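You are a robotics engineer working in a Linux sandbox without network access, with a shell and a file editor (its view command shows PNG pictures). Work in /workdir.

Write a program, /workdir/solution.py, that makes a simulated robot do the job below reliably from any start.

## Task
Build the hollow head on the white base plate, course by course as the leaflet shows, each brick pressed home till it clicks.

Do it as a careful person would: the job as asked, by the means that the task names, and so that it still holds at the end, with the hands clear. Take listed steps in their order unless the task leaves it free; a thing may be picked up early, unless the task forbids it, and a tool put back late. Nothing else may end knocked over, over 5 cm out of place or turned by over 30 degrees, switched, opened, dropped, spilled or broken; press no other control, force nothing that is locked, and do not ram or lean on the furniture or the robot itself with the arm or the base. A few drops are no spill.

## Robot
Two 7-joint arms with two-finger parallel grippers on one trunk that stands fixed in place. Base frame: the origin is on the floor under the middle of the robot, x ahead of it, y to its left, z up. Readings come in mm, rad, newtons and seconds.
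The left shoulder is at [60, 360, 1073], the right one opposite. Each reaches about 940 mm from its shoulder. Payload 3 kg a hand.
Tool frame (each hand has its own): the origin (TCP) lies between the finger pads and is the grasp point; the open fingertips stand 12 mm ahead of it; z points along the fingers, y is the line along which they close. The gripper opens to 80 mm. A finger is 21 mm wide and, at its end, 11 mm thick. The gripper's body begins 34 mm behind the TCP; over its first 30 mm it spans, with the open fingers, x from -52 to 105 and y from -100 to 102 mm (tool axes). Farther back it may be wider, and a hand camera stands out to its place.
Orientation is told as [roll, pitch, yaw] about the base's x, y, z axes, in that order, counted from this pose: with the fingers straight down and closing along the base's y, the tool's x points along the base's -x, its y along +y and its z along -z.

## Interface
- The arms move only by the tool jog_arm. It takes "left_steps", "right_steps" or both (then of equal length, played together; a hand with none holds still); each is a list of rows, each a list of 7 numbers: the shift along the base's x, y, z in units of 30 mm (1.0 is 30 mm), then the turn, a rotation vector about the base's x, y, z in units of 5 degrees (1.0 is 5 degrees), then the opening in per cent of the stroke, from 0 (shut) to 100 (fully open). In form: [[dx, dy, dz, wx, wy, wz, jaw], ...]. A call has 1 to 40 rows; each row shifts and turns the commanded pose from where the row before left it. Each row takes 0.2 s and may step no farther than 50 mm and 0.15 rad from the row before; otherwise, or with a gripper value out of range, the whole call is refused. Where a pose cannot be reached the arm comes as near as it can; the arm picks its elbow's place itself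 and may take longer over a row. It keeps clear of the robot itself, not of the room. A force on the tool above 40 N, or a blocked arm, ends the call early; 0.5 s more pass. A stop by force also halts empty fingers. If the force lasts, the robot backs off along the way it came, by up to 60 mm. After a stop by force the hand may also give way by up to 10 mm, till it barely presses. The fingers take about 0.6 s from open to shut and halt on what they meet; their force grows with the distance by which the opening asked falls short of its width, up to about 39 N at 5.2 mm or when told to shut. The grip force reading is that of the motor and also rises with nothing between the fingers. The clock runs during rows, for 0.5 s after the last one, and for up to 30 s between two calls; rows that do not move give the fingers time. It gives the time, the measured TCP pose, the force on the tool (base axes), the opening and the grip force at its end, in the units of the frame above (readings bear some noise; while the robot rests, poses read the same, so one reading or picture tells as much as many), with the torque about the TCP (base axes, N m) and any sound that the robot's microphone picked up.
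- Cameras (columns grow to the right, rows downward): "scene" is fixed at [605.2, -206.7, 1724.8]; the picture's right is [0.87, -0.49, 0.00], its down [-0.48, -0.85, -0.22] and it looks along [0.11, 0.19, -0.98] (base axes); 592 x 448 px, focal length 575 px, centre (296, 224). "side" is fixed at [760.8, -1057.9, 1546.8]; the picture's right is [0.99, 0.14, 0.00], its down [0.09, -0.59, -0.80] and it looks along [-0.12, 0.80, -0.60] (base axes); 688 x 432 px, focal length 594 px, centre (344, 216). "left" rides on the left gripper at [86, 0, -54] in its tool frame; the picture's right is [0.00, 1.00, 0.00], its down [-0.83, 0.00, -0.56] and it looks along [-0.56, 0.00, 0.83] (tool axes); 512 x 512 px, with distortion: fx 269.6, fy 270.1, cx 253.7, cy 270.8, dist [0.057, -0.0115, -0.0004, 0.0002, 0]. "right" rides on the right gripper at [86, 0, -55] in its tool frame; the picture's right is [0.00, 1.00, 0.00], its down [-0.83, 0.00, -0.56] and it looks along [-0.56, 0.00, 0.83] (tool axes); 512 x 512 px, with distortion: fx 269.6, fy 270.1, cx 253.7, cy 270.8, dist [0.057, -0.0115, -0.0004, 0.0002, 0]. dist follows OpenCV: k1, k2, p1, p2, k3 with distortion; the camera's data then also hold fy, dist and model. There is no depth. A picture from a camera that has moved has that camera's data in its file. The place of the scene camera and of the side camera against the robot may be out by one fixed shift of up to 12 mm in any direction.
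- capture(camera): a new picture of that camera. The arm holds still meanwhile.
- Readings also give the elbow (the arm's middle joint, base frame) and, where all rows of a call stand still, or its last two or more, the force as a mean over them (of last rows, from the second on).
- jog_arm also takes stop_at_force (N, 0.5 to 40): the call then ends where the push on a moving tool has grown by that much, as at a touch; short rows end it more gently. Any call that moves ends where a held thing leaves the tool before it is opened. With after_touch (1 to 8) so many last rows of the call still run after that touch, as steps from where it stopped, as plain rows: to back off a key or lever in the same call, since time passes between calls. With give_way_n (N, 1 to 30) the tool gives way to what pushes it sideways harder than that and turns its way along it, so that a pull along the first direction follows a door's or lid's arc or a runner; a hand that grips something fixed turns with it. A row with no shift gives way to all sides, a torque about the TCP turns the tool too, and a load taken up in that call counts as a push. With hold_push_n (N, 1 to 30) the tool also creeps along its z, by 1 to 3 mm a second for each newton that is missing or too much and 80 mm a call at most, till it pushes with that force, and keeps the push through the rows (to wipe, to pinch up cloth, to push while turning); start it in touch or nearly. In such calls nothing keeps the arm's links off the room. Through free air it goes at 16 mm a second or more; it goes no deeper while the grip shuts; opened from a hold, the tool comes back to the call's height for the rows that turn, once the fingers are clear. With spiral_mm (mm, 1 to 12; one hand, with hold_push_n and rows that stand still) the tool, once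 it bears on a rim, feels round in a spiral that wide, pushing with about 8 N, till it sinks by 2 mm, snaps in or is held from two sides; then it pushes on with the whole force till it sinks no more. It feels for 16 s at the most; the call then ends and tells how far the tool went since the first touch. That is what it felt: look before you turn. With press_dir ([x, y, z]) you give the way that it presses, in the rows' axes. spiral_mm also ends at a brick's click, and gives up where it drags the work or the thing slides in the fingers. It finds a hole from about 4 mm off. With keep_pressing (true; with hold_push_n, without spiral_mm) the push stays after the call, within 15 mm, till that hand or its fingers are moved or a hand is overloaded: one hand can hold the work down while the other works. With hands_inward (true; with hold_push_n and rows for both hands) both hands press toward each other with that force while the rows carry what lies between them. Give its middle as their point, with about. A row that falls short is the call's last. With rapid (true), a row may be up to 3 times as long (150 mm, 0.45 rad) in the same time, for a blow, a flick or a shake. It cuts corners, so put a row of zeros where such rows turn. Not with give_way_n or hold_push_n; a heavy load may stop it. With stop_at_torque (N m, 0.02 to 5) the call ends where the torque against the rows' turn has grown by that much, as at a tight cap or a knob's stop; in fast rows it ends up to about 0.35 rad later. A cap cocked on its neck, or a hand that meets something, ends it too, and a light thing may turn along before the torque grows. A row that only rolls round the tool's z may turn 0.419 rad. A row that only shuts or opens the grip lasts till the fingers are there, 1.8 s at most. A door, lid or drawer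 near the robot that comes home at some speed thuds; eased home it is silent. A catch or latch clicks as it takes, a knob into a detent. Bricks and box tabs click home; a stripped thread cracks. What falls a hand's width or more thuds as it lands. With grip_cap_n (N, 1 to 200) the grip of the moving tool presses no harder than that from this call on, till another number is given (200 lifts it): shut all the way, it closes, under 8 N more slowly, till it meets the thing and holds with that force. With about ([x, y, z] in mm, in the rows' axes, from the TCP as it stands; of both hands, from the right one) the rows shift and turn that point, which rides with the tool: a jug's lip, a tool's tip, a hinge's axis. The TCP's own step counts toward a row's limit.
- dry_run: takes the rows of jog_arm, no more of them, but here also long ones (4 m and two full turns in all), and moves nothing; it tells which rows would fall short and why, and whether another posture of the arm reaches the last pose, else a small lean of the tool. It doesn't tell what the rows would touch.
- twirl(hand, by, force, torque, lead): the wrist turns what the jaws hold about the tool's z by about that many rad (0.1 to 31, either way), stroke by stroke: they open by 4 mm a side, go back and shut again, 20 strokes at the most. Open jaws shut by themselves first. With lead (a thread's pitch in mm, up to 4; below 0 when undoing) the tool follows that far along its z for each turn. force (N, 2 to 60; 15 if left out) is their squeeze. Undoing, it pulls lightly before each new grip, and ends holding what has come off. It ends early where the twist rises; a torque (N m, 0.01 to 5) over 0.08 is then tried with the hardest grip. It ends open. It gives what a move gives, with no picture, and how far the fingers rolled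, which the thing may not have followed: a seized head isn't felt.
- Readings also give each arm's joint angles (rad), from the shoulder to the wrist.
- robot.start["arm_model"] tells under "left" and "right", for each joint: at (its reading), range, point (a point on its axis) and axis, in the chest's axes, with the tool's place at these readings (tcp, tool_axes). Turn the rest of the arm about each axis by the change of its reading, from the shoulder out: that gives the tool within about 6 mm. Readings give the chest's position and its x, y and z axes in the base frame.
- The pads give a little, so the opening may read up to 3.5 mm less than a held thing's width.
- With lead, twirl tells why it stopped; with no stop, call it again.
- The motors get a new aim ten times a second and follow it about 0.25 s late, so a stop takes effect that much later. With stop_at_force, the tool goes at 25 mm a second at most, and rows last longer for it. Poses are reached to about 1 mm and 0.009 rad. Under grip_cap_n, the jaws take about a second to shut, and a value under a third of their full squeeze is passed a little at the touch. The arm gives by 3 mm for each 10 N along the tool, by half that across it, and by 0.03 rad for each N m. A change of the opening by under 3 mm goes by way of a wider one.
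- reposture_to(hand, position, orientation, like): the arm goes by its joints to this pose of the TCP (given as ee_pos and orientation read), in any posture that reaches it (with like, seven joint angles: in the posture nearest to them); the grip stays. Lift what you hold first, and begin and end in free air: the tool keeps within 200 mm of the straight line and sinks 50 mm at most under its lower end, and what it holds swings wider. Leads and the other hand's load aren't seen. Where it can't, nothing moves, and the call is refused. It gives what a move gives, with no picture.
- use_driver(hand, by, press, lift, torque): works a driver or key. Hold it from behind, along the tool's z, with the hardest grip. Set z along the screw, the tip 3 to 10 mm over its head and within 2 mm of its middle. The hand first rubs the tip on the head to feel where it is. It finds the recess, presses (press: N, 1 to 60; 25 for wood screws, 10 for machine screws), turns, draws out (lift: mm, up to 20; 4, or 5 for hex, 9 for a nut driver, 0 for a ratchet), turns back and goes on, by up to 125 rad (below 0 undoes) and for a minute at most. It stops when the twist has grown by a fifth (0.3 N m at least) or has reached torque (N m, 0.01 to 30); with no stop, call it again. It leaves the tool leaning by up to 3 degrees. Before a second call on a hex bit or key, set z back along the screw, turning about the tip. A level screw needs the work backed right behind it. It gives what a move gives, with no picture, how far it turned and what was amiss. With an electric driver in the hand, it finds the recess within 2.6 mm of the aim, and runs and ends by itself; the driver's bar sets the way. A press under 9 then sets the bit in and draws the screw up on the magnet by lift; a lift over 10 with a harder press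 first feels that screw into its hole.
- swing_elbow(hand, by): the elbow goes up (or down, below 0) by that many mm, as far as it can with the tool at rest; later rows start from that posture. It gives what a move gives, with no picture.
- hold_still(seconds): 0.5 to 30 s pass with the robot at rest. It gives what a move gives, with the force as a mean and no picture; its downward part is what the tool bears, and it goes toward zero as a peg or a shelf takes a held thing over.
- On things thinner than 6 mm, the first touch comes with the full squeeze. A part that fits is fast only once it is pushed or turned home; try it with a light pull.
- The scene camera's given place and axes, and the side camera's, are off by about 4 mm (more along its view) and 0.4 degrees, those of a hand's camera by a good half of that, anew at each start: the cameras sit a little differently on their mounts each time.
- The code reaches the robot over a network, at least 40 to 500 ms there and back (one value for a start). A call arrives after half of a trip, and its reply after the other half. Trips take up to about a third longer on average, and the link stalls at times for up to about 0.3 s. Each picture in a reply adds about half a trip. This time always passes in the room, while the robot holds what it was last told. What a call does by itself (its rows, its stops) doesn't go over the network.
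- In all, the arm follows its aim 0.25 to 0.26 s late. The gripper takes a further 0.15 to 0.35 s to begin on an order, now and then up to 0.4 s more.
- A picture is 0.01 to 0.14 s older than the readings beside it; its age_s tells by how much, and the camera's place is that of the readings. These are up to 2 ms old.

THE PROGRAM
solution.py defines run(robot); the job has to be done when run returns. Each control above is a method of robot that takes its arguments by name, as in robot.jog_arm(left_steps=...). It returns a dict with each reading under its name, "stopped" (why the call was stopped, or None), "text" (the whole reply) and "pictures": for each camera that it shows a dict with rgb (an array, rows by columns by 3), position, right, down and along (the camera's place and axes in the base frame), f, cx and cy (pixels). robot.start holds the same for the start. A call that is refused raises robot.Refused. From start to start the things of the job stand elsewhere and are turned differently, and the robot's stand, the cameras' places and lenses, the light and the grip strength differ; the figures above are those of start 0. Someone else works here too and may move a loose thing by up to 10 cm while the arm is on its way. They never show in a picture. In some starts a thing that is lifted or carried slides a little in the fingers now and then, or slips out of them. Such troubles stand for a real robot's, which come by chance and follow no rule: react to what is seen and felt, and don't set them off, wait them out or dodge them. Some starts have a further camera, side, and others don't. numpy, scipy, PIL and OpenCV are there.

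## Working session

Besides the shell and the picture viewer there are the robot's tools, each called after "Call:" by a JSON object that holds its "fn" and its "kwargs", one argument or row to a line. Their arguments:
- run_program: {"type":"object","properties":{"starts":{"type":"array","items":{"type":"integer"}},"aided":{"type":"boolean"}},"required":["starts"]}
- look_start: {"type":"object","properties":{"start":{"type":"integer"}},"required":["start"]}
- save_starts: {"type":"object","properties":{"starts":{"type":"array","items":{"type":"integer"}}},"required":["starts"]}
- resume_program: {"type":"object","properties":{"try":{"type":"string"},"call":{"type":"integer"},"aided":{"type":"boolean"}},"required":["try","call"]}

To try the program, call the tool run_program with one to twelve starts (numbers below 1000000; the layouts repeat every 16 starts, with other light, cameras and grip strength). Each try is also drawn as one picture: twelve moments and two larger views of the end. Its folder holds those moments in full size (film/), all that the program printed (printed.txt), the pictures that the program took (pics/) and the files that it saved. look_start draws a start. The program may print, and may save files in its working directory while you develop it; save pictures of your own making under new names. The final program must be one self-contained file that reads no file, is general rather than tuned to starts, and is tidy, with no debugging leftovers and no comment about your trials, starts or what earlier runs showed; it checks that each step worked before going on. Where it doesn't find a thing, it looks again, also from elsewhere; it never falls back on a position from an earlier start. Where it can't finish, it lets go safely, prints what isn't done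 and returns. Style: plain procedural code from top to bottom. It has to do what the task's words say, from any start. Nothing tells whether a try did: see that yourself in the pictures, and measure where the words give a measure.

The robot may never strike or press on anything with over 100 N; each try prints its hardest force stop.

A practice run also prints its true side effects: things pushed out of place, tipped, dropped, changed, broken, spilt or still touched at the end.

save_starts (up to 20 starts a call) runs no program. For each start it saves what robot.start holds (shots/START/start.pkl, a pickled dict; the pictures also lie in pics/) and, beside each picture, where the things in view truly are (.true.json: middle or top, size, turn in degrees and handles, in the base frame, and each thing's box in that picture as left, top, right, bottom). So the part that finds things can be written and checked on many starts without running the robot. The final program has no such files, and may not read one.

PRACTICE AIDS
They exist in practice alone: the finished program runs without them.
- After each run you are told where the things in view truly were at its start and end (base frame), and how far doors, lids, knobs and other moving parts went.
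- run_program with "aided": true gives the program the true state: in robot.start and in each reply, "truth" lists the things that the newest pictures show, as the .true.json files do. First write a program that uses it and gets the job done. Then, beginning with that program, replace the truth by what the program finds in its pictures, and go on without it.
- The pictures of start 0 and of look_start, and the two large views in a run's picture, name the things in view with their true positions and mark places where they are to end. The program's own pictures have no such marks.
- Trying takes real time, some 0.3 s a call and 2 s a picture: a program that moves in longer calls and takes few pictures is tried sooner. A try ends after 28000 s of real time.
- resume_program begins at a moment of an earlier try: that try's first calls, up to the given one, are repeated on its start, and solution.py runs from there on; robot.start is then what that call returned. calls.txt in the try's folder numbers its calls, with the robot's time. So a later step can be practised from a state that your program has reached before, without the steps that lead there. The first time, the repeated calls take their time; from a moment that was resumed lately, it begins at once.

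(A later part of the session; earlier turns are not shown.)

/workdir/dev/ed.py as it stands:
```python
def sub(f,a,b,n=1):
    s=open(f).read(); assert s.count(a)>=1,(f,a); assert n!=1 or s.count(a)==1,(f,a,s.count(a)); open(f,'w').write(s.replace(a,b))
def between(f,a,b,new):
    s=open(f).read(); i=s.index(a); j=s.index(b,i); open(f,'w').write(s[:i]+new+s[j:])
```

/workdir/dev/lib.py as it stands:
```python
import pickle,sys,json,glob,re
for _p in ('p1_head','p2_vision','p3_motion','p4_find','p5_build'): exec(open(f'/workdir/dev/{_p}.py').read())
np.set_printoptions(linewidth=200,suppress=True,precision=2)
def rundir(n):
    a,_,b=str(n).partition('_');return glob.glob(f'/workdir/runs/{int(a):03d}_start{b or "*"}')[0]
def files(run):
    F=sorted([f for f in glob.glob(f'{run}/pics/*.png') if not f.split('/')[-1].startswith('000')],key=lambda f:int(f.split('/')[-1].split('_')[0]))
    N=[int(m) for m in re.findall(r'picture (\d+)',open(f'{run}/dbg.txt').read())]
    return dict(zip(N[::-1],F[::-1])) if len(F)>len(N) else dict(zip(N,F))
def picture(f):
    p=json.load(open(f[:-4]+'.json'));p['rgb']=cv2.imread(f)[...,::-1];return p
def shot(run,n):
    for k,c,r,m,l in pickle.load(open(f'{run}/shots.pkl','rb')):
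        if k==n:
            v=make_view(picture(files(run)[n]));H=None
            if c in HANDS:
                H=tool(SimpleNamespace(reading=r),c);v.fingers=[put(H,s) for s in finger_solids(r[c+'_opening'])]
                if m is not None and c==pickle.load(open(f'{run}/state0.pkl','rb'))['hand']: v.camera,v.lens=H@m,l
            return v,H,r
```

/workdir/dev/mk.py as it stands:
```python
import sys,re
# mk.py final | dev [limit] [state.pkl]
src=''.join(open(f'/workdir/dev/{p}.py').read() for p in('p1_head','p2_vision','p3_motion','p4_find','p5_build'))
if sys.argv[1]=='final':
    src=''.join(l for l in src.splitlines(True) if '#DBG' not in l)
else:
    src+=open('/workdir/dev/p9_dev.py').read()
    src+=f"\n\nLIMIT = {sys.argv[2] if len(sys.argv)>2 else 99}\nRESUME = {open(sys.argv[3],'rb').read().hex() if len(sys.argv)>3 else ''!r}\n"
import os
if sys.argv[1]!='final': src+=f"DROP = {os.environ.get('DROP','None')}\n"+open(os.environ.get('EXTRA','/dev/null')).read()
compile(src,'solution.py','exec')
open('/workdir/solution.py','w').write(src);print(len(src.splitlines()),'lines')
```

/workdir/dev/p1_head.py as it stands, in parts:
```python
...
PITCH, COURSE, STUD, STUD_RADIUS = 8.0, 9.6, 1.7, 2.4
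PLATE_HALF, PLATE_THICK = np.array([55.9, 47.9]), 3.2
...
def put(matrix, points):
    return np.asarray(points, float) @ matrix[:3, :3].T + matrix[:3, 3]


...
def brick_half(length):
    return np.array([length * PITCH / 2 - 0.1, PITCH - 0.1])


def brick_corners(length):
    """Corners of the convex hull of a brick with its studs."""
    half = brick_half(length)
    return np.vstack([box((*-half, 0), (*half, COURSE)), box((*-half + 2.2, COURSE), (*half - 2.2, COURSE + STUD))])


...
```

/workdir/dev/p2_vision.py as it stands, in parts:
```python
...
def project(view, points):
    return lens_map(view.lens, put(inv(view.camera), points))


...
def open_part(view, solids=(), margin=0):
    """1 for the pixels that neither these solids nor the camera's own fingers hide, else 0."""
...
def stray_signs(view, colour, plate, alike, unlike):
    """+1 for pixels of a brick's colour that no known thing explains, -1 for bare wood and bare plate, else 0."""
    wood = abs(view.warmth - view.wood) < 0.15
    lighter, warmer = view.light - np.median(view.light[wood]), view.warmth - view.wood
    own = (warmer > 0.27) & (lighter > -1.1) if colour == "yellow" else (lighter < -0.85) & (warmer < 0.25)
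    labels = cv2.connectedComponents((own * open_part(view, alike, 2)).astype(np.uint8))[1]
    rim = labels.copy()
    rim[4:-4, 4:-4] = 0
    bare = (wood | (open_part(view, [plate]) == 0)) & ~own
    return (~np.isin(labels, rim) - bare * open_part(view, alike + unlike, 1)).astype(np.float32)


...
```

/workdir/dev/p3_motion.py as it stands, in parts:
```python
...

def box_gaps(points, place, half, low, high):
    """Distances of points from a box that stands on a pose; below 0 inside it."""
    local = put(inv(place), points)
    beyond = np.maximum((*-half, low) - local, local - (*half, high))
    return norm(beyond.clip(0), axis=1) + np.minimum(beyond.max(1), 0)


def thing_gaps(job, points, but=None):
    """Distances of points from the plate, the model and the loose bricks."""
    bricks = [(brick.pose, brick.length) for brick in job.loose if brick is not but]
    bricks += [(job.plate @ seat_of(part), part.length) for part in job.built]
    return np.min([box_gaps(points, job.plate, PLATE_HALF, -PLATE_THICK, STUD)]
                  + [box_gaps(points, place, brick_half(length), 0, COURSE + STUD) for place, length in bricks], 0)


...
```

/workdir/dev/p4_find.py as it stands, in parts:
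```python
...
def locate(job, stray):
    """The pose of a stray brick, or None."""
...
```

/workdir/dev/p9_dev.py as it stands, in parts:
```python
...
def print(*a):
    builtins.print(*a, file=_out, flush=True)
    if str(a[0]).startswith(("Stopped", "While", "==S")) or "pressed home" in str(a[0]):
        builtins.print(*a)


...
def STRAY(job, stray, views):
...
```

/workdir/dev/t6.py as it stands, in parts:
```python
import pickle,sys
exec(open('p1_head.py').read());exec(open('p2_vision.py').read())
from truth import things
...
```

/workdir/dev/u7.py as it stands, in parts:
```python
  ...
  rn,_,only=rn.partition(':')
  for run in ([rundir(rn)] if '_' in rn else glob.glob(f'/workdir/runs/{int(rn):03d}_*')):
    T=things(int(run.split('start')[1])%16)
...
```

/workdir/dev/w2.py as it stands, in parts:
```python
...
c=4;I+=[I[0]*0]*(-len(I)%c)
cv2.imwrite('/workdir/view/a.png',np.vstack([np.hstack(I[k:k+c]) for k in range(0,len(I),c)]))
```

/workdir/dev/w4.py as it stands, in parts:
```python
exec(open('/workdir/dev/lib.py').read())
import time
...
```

```bash
cd /workdir/dev; python3 - <<'E'
exec(open('ed.py').read())
sub('p3_motion.py','''def box_gaps(points, place, half, low, high):
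    """Distances of points from a box that stands on a pose; below 0 inside it."""
    local = put(inv(place), points)
    beyond = np.maximum((*-half, low) - local, local - (*half, high))
''','''def box_gaps(points, place, half, high):
    """Distances of points from a box that reaches from far below a pose up to a height over it; below 0 inside it."""
    local = put(inv(place), points)
    beyond = np.c_[abs(local[:, :2]) - half, local[:, 2] - high]
''')
sub('p3_motion.py','PLATE_HALF, -PLATE_THICK, STUD)]','PLATE_HALF, STUD)]')
sub('p3_motion.py','brick_half(length), 0, COURSE + STUD)','brick_half(length), COURSE + STUD)')
sub('p3_motion.py','by=150','by=300')
E
cat > w5.py <<'E'
exec(open('/workdir/dev/lib.py').read())
# w5.py RUN[_START][:call] ... [pic]  : refit the strays offline
rows=[];_fit=fit_stray
for a in sys.argv:
    if '=' in a: exec(a)
for arg in [a for a in sys.argv[1:] if a[0].isdigit()]:
  rn,_,only=arg.partition(':')
  for run in ([rundir(rn)] if '_' in rn else sorted(glob.glob(f'/workdir/runs/{int(rn):03d}_*'))):
    for f in sorted(glob.glob(f'{run}/stray{only or "*"}.pkl'),key=lambda f:int(re.findall(r'(\d+).pkl',f)[0])):
        st,s,ns,T=pickle.load(open(f,'rb'));job=SimpleNamespace(**st)
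        views=[shot(run,n)[0] for n in ns];look_round=lambda job,spot:views;STRAY=lambda *a:0;keep=[]
        fit_stray=lambda v,signs,*a:(keep.extend(signs),_fit(v,signs,*a))[1]
        tag=f"{run.split('/')[-1].replace('_start','_').lstrip('0')}:{ns[-1]}";print(tag,s.colour,s.length,'built',len(job.built),[(t['centre'],t['yaw'],t['tilt']) for t in T],end='')
        P=locate(job,s)
        if 'pic' in sys.argv:
            top,bot=[],[]
            for v,g in list(zip(views,keep))[:7]:
                c=project(v,(P if P is not None else s.pose)[:3,3]).clip(70,441).astype(int);sl=np.s_[c[1]-70:c[1]+70,c[0]-70:c[0]+70]
                im=cv2.resize((255*(v.rgb[...,::-1][sl]/255)**.7).astype('u1'),(280,280),interpolation=cv2.INTER_CUBIC)
                gg=cv2.cvtColor(cv2.resize((128+100*g[sl]).astype('u1'),(280,280),interpolation=cv2.INTER_NEAREST),cv2.COLOR_GRAY2BGR)
                if P is not None:
                    h=cv2.convexHull(((project(v,put(P,brick_corners(s.length)))-(c-70)+.25)*2).round().astype(np.int32));cv2.polylines(gg,[h],True,(0,0,255),1)
                top.append(im);bot.append(gg)
            cv2.putText(top[0],tag,(5,20),0,.7,(0,0,255),2)
            for r in ((top,bot) if 'raw' not in sys.argv else (top,)): rows.append(np.hstack(r+[r[0]*0]*(7-len(r))))
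if rows: cv2.imwrite('/workdir/view/a.png',np.vstack(rows))
E
python3 w5.py 22_18:80 22_18:232 22_29:214 pic;  sed -n '/== part 2/,/== part 3/p' /workdir/runs/022_start18/dbg.txt | grep -vE "picture|^   plate" | cut -c1-120 | head -50
```

```text
22_18:80 black 4 built 1 [([693.0, 132.0, 751.0], 137.0, 0)]  stray fit [693.4  132.03 748.81] [  0.     0.04 138.28] cover 407.4320384166717 gap -0.9434505913940938
22_18:232 black 4 built 3 [([665.0, 179.0, 748.0], 40.0, 20)]  stray fit [665.47 179.55 746.92] [-17.56  -0.03  38.78] cover 402.25255332025984 gap -0.2232241932272927
22_29:214 black 4 built 3 [([356.0, -343.0, 751.0], -134.0, 0)]  stray fit [ 356.52 -343.13  749.27] [-0.07  0.01 45.99] cover 359.0914632439685 gap -0.444074856456109
== part 2 black 4 call 114 t 230.2 loose 16 14:05:13
  seen black 4 [537.22 178.31] 66.0 0.25
   settled 1 [ 0.32 -0.49 -0.26] [ 1.42 -1.72 -4.08]
  gripped left 34.0 14.7 28.9 [ -0.28  -0.49 -15.86] 0
  plate [676.02 111.32] -43.56 end -0.06000000000000316
   ! dev drop None
    off [0.71 3.56 0.88] [-8.62  2.69 -4.65] [-0.96  0.51  4.29] [676.44 111.18]
    off [0.09 0.21 1.84] [-4.43 -3.24 -5.06] [ 0.63 -0.01  2.09] [676.41 111.26]
    off [-0.14  0.4   1.84] [-0.72  1.    2.56] [-0.39 -0.28  2.89] [676.36 111.11]
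    off [-0.09 -0.21  1.84] [-0.5   1.9   3.35] [-0.42  0.33  1.98] [676.57 110.97]
    off [-0.07  0.28  1.83] [-0.08  1.16  4.55] [-0.47  0.25  2.15] [676.69 110.8 ]
    off [-0.17  0.53  1.83] [ 0.08  2.28 -4.09] [-0.38  0.28  2.27] [676.73 110.83]
    off [-0.19  0.49  1.81] [-1.38  0.61 -2.59] [ 0.43 -0.93  3.4 ] [676.94 110.72]
    off [-0.21  0.81  1.79] [-0.31  1.41 -3.79] [-1.04  0.41  3.76] [677.68 110.36]
    off [-0.25  0.72  1.77] [-0.32  1.21  5.55] [-1.03  0.57  3.79] [678.22 110.42]
    off [0.91 0.46 1.81] [ 1.52 -3.16 -1.68] [-0.44  0.72  3.3 ] [678.24 109.63]
    off [-0.39  0.52  1.76] [ 0.6  -3.57 -2.08] [-0.83  0.39  3.68] [678.48 109.74]
    off [-0.01  1.32  1.79] [ 3.4  -3.74 -1.36] [0.15 0.11 0.82] [678.6 109.7]
    off [-0.27 -0.13  1.65] [-4.71  3.14 -0.44] [-0.68  0.29  2.43] [679.22 109.47]
    off [-0.21  1.09  1.65] [-2.75  1.31 -0.6 ] [-0.73  0.16  3.07] [679.08 109.72]
    off [-0.1  -0.33  1.76] [ 1.73 -2.8   9.1 ] [-0.32  0.23  3.18] [679.36 109.48]
    off [-0.11  0.26  1.76] [ 2.01 -2.66  1.07] [ 0.04 -0.16  1.9 ] [679.25 109.56]
    off [-0.18 -0.16  1.62] [-4.45  3.44  2.64] [-0.44  0.23  3.45] [679.79 109.27]
    off [-0.2   0.83  1.76] [ 2.7  -2.73  3.57] [-0.3   0.29  2.58] [679.79 109.19]
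    off [-0.57 -0.16  1.72] [ 1.37 -2.38  3.05] [-0.77  0.49  3.73] [680.04 109.14]
    off [0.72 0.31 1.61] [-3.15  2.71 -4.37] [-0.74  0.58  3.56] [680.87 108.79]
    off [0.27 0.16 1.64] [-1.86  2.7   4.47] [-0.11  0.11  2.29] [680.14 108.61]
    off [1.04 0.45 1.71] [ 2.56 -1.34 -1.58] [ 0.21 -0.25  2.17] [680.08 108.54]
    off [-1.4   0.46  1.66] [ 0.2  -1.26 -2.58] [-0.8  -0.43  3.98] [680.61 108.66]
    off [0.56 0.17 1.65] [ 2.25 -0.8  -1.57] [-0.64 -0.03  2.33] [680.52 109.18]
    off [-2.02  0.08  1.58] [ 1.85 -1.65  1.44] [-0.05 -0.63  2.36] [680.22 109.06]
  plate [680.11 109.41] -44.23 end 1.0199999999999978
  plate [680.15 109.21] -44.24 end 1.0199999999999978
    off [0.   2.52 1.64] [ 1.25 -1.48  1.72] [-0.54 -0.18  2.59] [680.38 109.16]
    off [-0.29 -0.09  1.67] [ 3.75 -2.55 -0.32] [-0.12 -0.04  3.04] [680.63 109.01]
    off [-0.35  1.08  1.7 ] [-3.35  2.8  -0.64] [-0.52  0.33  3.35] [681.42 108.75]
    off [-0.53  0.2   1.77] [-2.3   3.41 -1.02] [-0.47  0.38  3.5 ] [681.62 108.6 ]
    off [0.41 0.48 1.72] [ 2.18 -0.8  -0.84] [-0.04  0.37  1.7 ] [681.74 108.49]
    off [-0.34 -0.06  1.61] [ 1.61 -1.69 -1.89] [-0.11  0.21  2.39] [681.91 108.25]
    off [-0.48  0.16  1.64] [ 2.6  -1.15 -2.04] [-0.35 -0.06  1.6 ] [681.97 108.29]
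    off [0.09 0.07 1.31] [ 2.5  -1.31 -1.99] [-0.4   0.11  3.11] [681.91 108.75]
    press [-1.18  0.45 -4.  ] [ 0.27 -0.25  1.4 ] [-3.5  -2.18 -1.98] [-1.48  1.55 11.11]
    press [-2.52  1.12 -8.  ] [ 0.05 -0.18  1.2 ] [  4.42 -11.25  -4.01] [-0.72 -0.51 17.27]
   ! None click
    press [ -3.75   1.48 -12.  ] [ 0.19 -0.46 -0.  ] [ 6.46 -6.26 -3.99] [ 0.8  -0.13 21.18]
    eased [ 0.13 -0.11  0.1 ] [-0.29 -0.06  0.53]
  clicked; bias [ 0.02 -0.  ]
== part 3 black 4 call 206 t 385.8 loose 15 14:09:56
```

View /workdir/view/a.png

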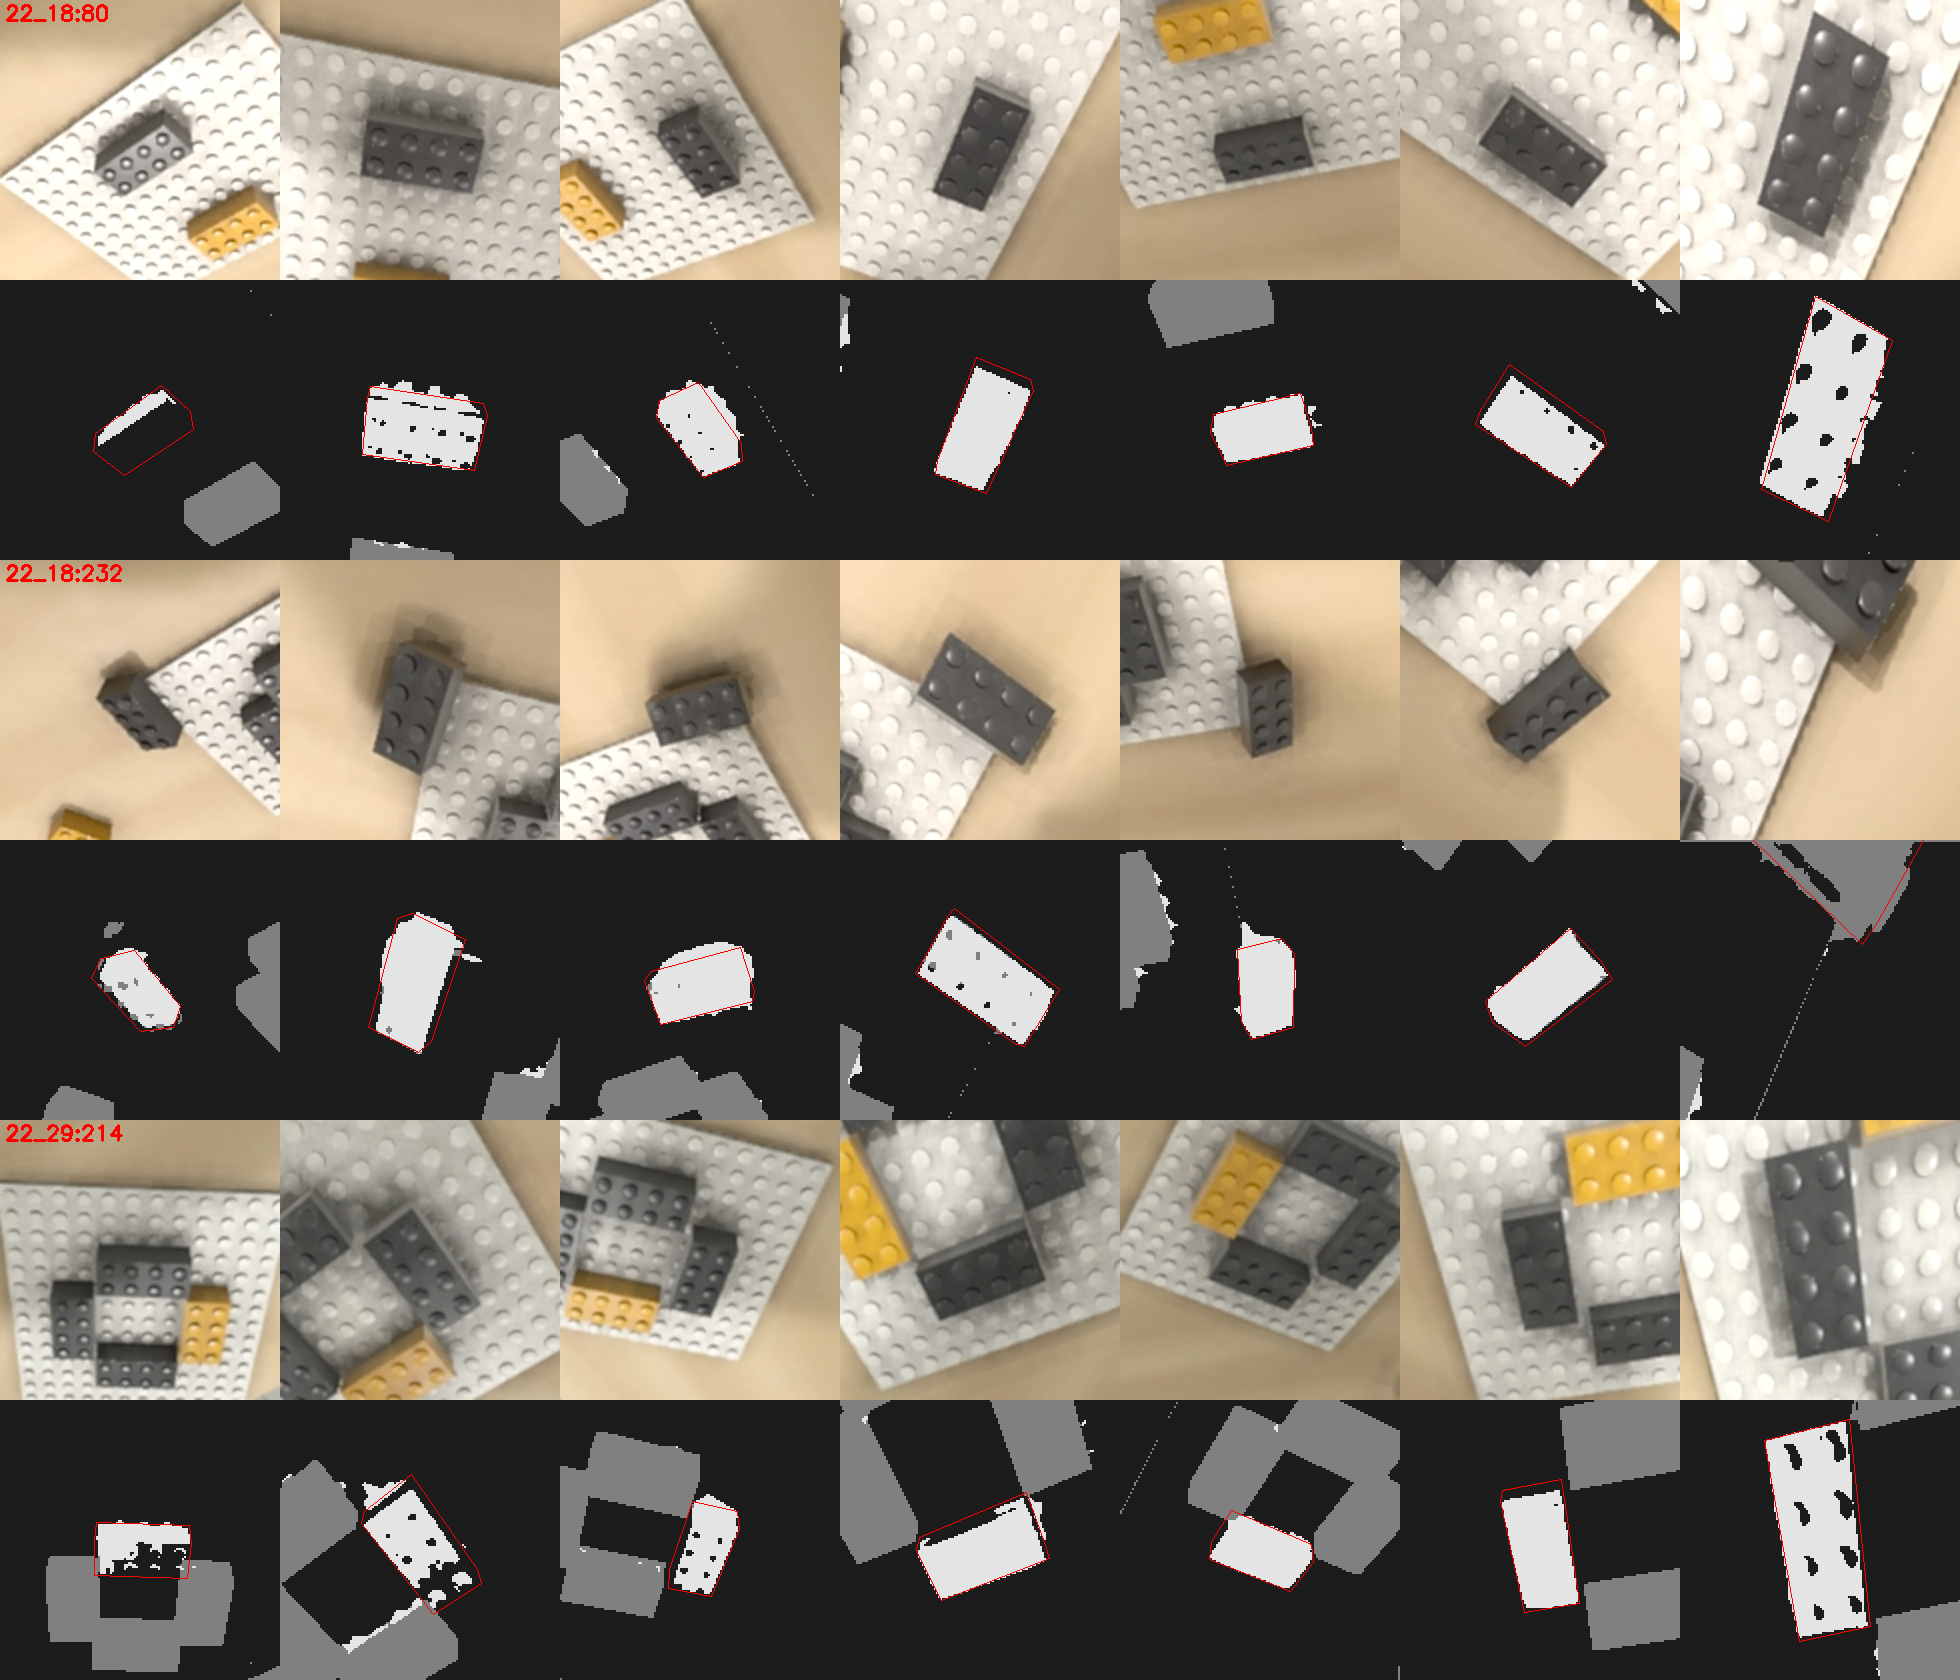

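```bash
cd /workdir/dev; python3 - <<'E'
exec(open('ed.py').read())
sub('p2_vision.py','''    bare = (wood | (open_part(view, [plate]) == 0)) & ~own
''','''    bare = (wood | ((open_part(view, [plate]) == 0) & (lighter > -0.55))) & ~own
''')
E
python3 w5.py 22; DROP="(0.6, 5, 10, 36)" python3 mk.py dev
```

```text
22_18:80 black 4 built 1 [([693.0, 132.0, 751.0], 137.0, 0)]  stray fit [692.97 132.68 749.32] [ -0.02  -0.38 137.8 ] cover 467.30302311662206 gap -0.5223477596509383
22_18:232 black 4 built 3 [([665.0, 179.0, 748.0], 40.0, 20)]  stray fit [666.13 179.74 747.18] [-17.19   0.01  39.98] cover 424.52710545994654 gap -0.010096159313161435
22_18:290 black 6 built 4 [([656.0, 98.0, 760.0], -44.0, 0)]  stray fit [657.06  97.87 759.26] [  2.15  -0.05 -45.05] cover 483.27101206311164 gap -0.181013491052612
22_18:323 black 6 built 4 [([739.0, 21.0, 746.0], -151.0, 0)]  stray fit [739.61  22.5  745.14] [ 7.48  0.16 28.63] cover 743.1946365180635 gap -0.7567730884462662
22_29:88 black 4 built 1 [([349.0, -299.0, 751.0], -45.0, 0)]  stray fit [ 350.23 -299.01  749.61] [ -0.52   0.02 -44.35] cover 422.8297492511186 gap -0.16220334882059428
22_29:152 black 4 built 2 [([316.0, -307.0, 751.0], -134.0, 0)]  stray fit [ 317.66 -306.99  749.49] [-0.07 -0.29 45.89] cover 429.51746526205585 gap -0.30305132149767355
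22_29:214 black 4 built 3 [([356.0, -343.0, 751.0], -134.0, 0)]  stray fit [ 356.58 -343.49  749.11] [   0.2    -0.06 -134.15] cover 481.585436610571 gap -0.632492295549764
22_29:270 black 6 built 4 [([470.0, -392.0, 746.0], -77.0, 0), ([376.0, -355.0, 753.0], 136.0, 20)]  stray fit [ 375.83 -353.89  752.34] [ -0.51 -19.19 137.16] cover 491.0095815114018 gap -0.21032323531919594
1473 lines
```

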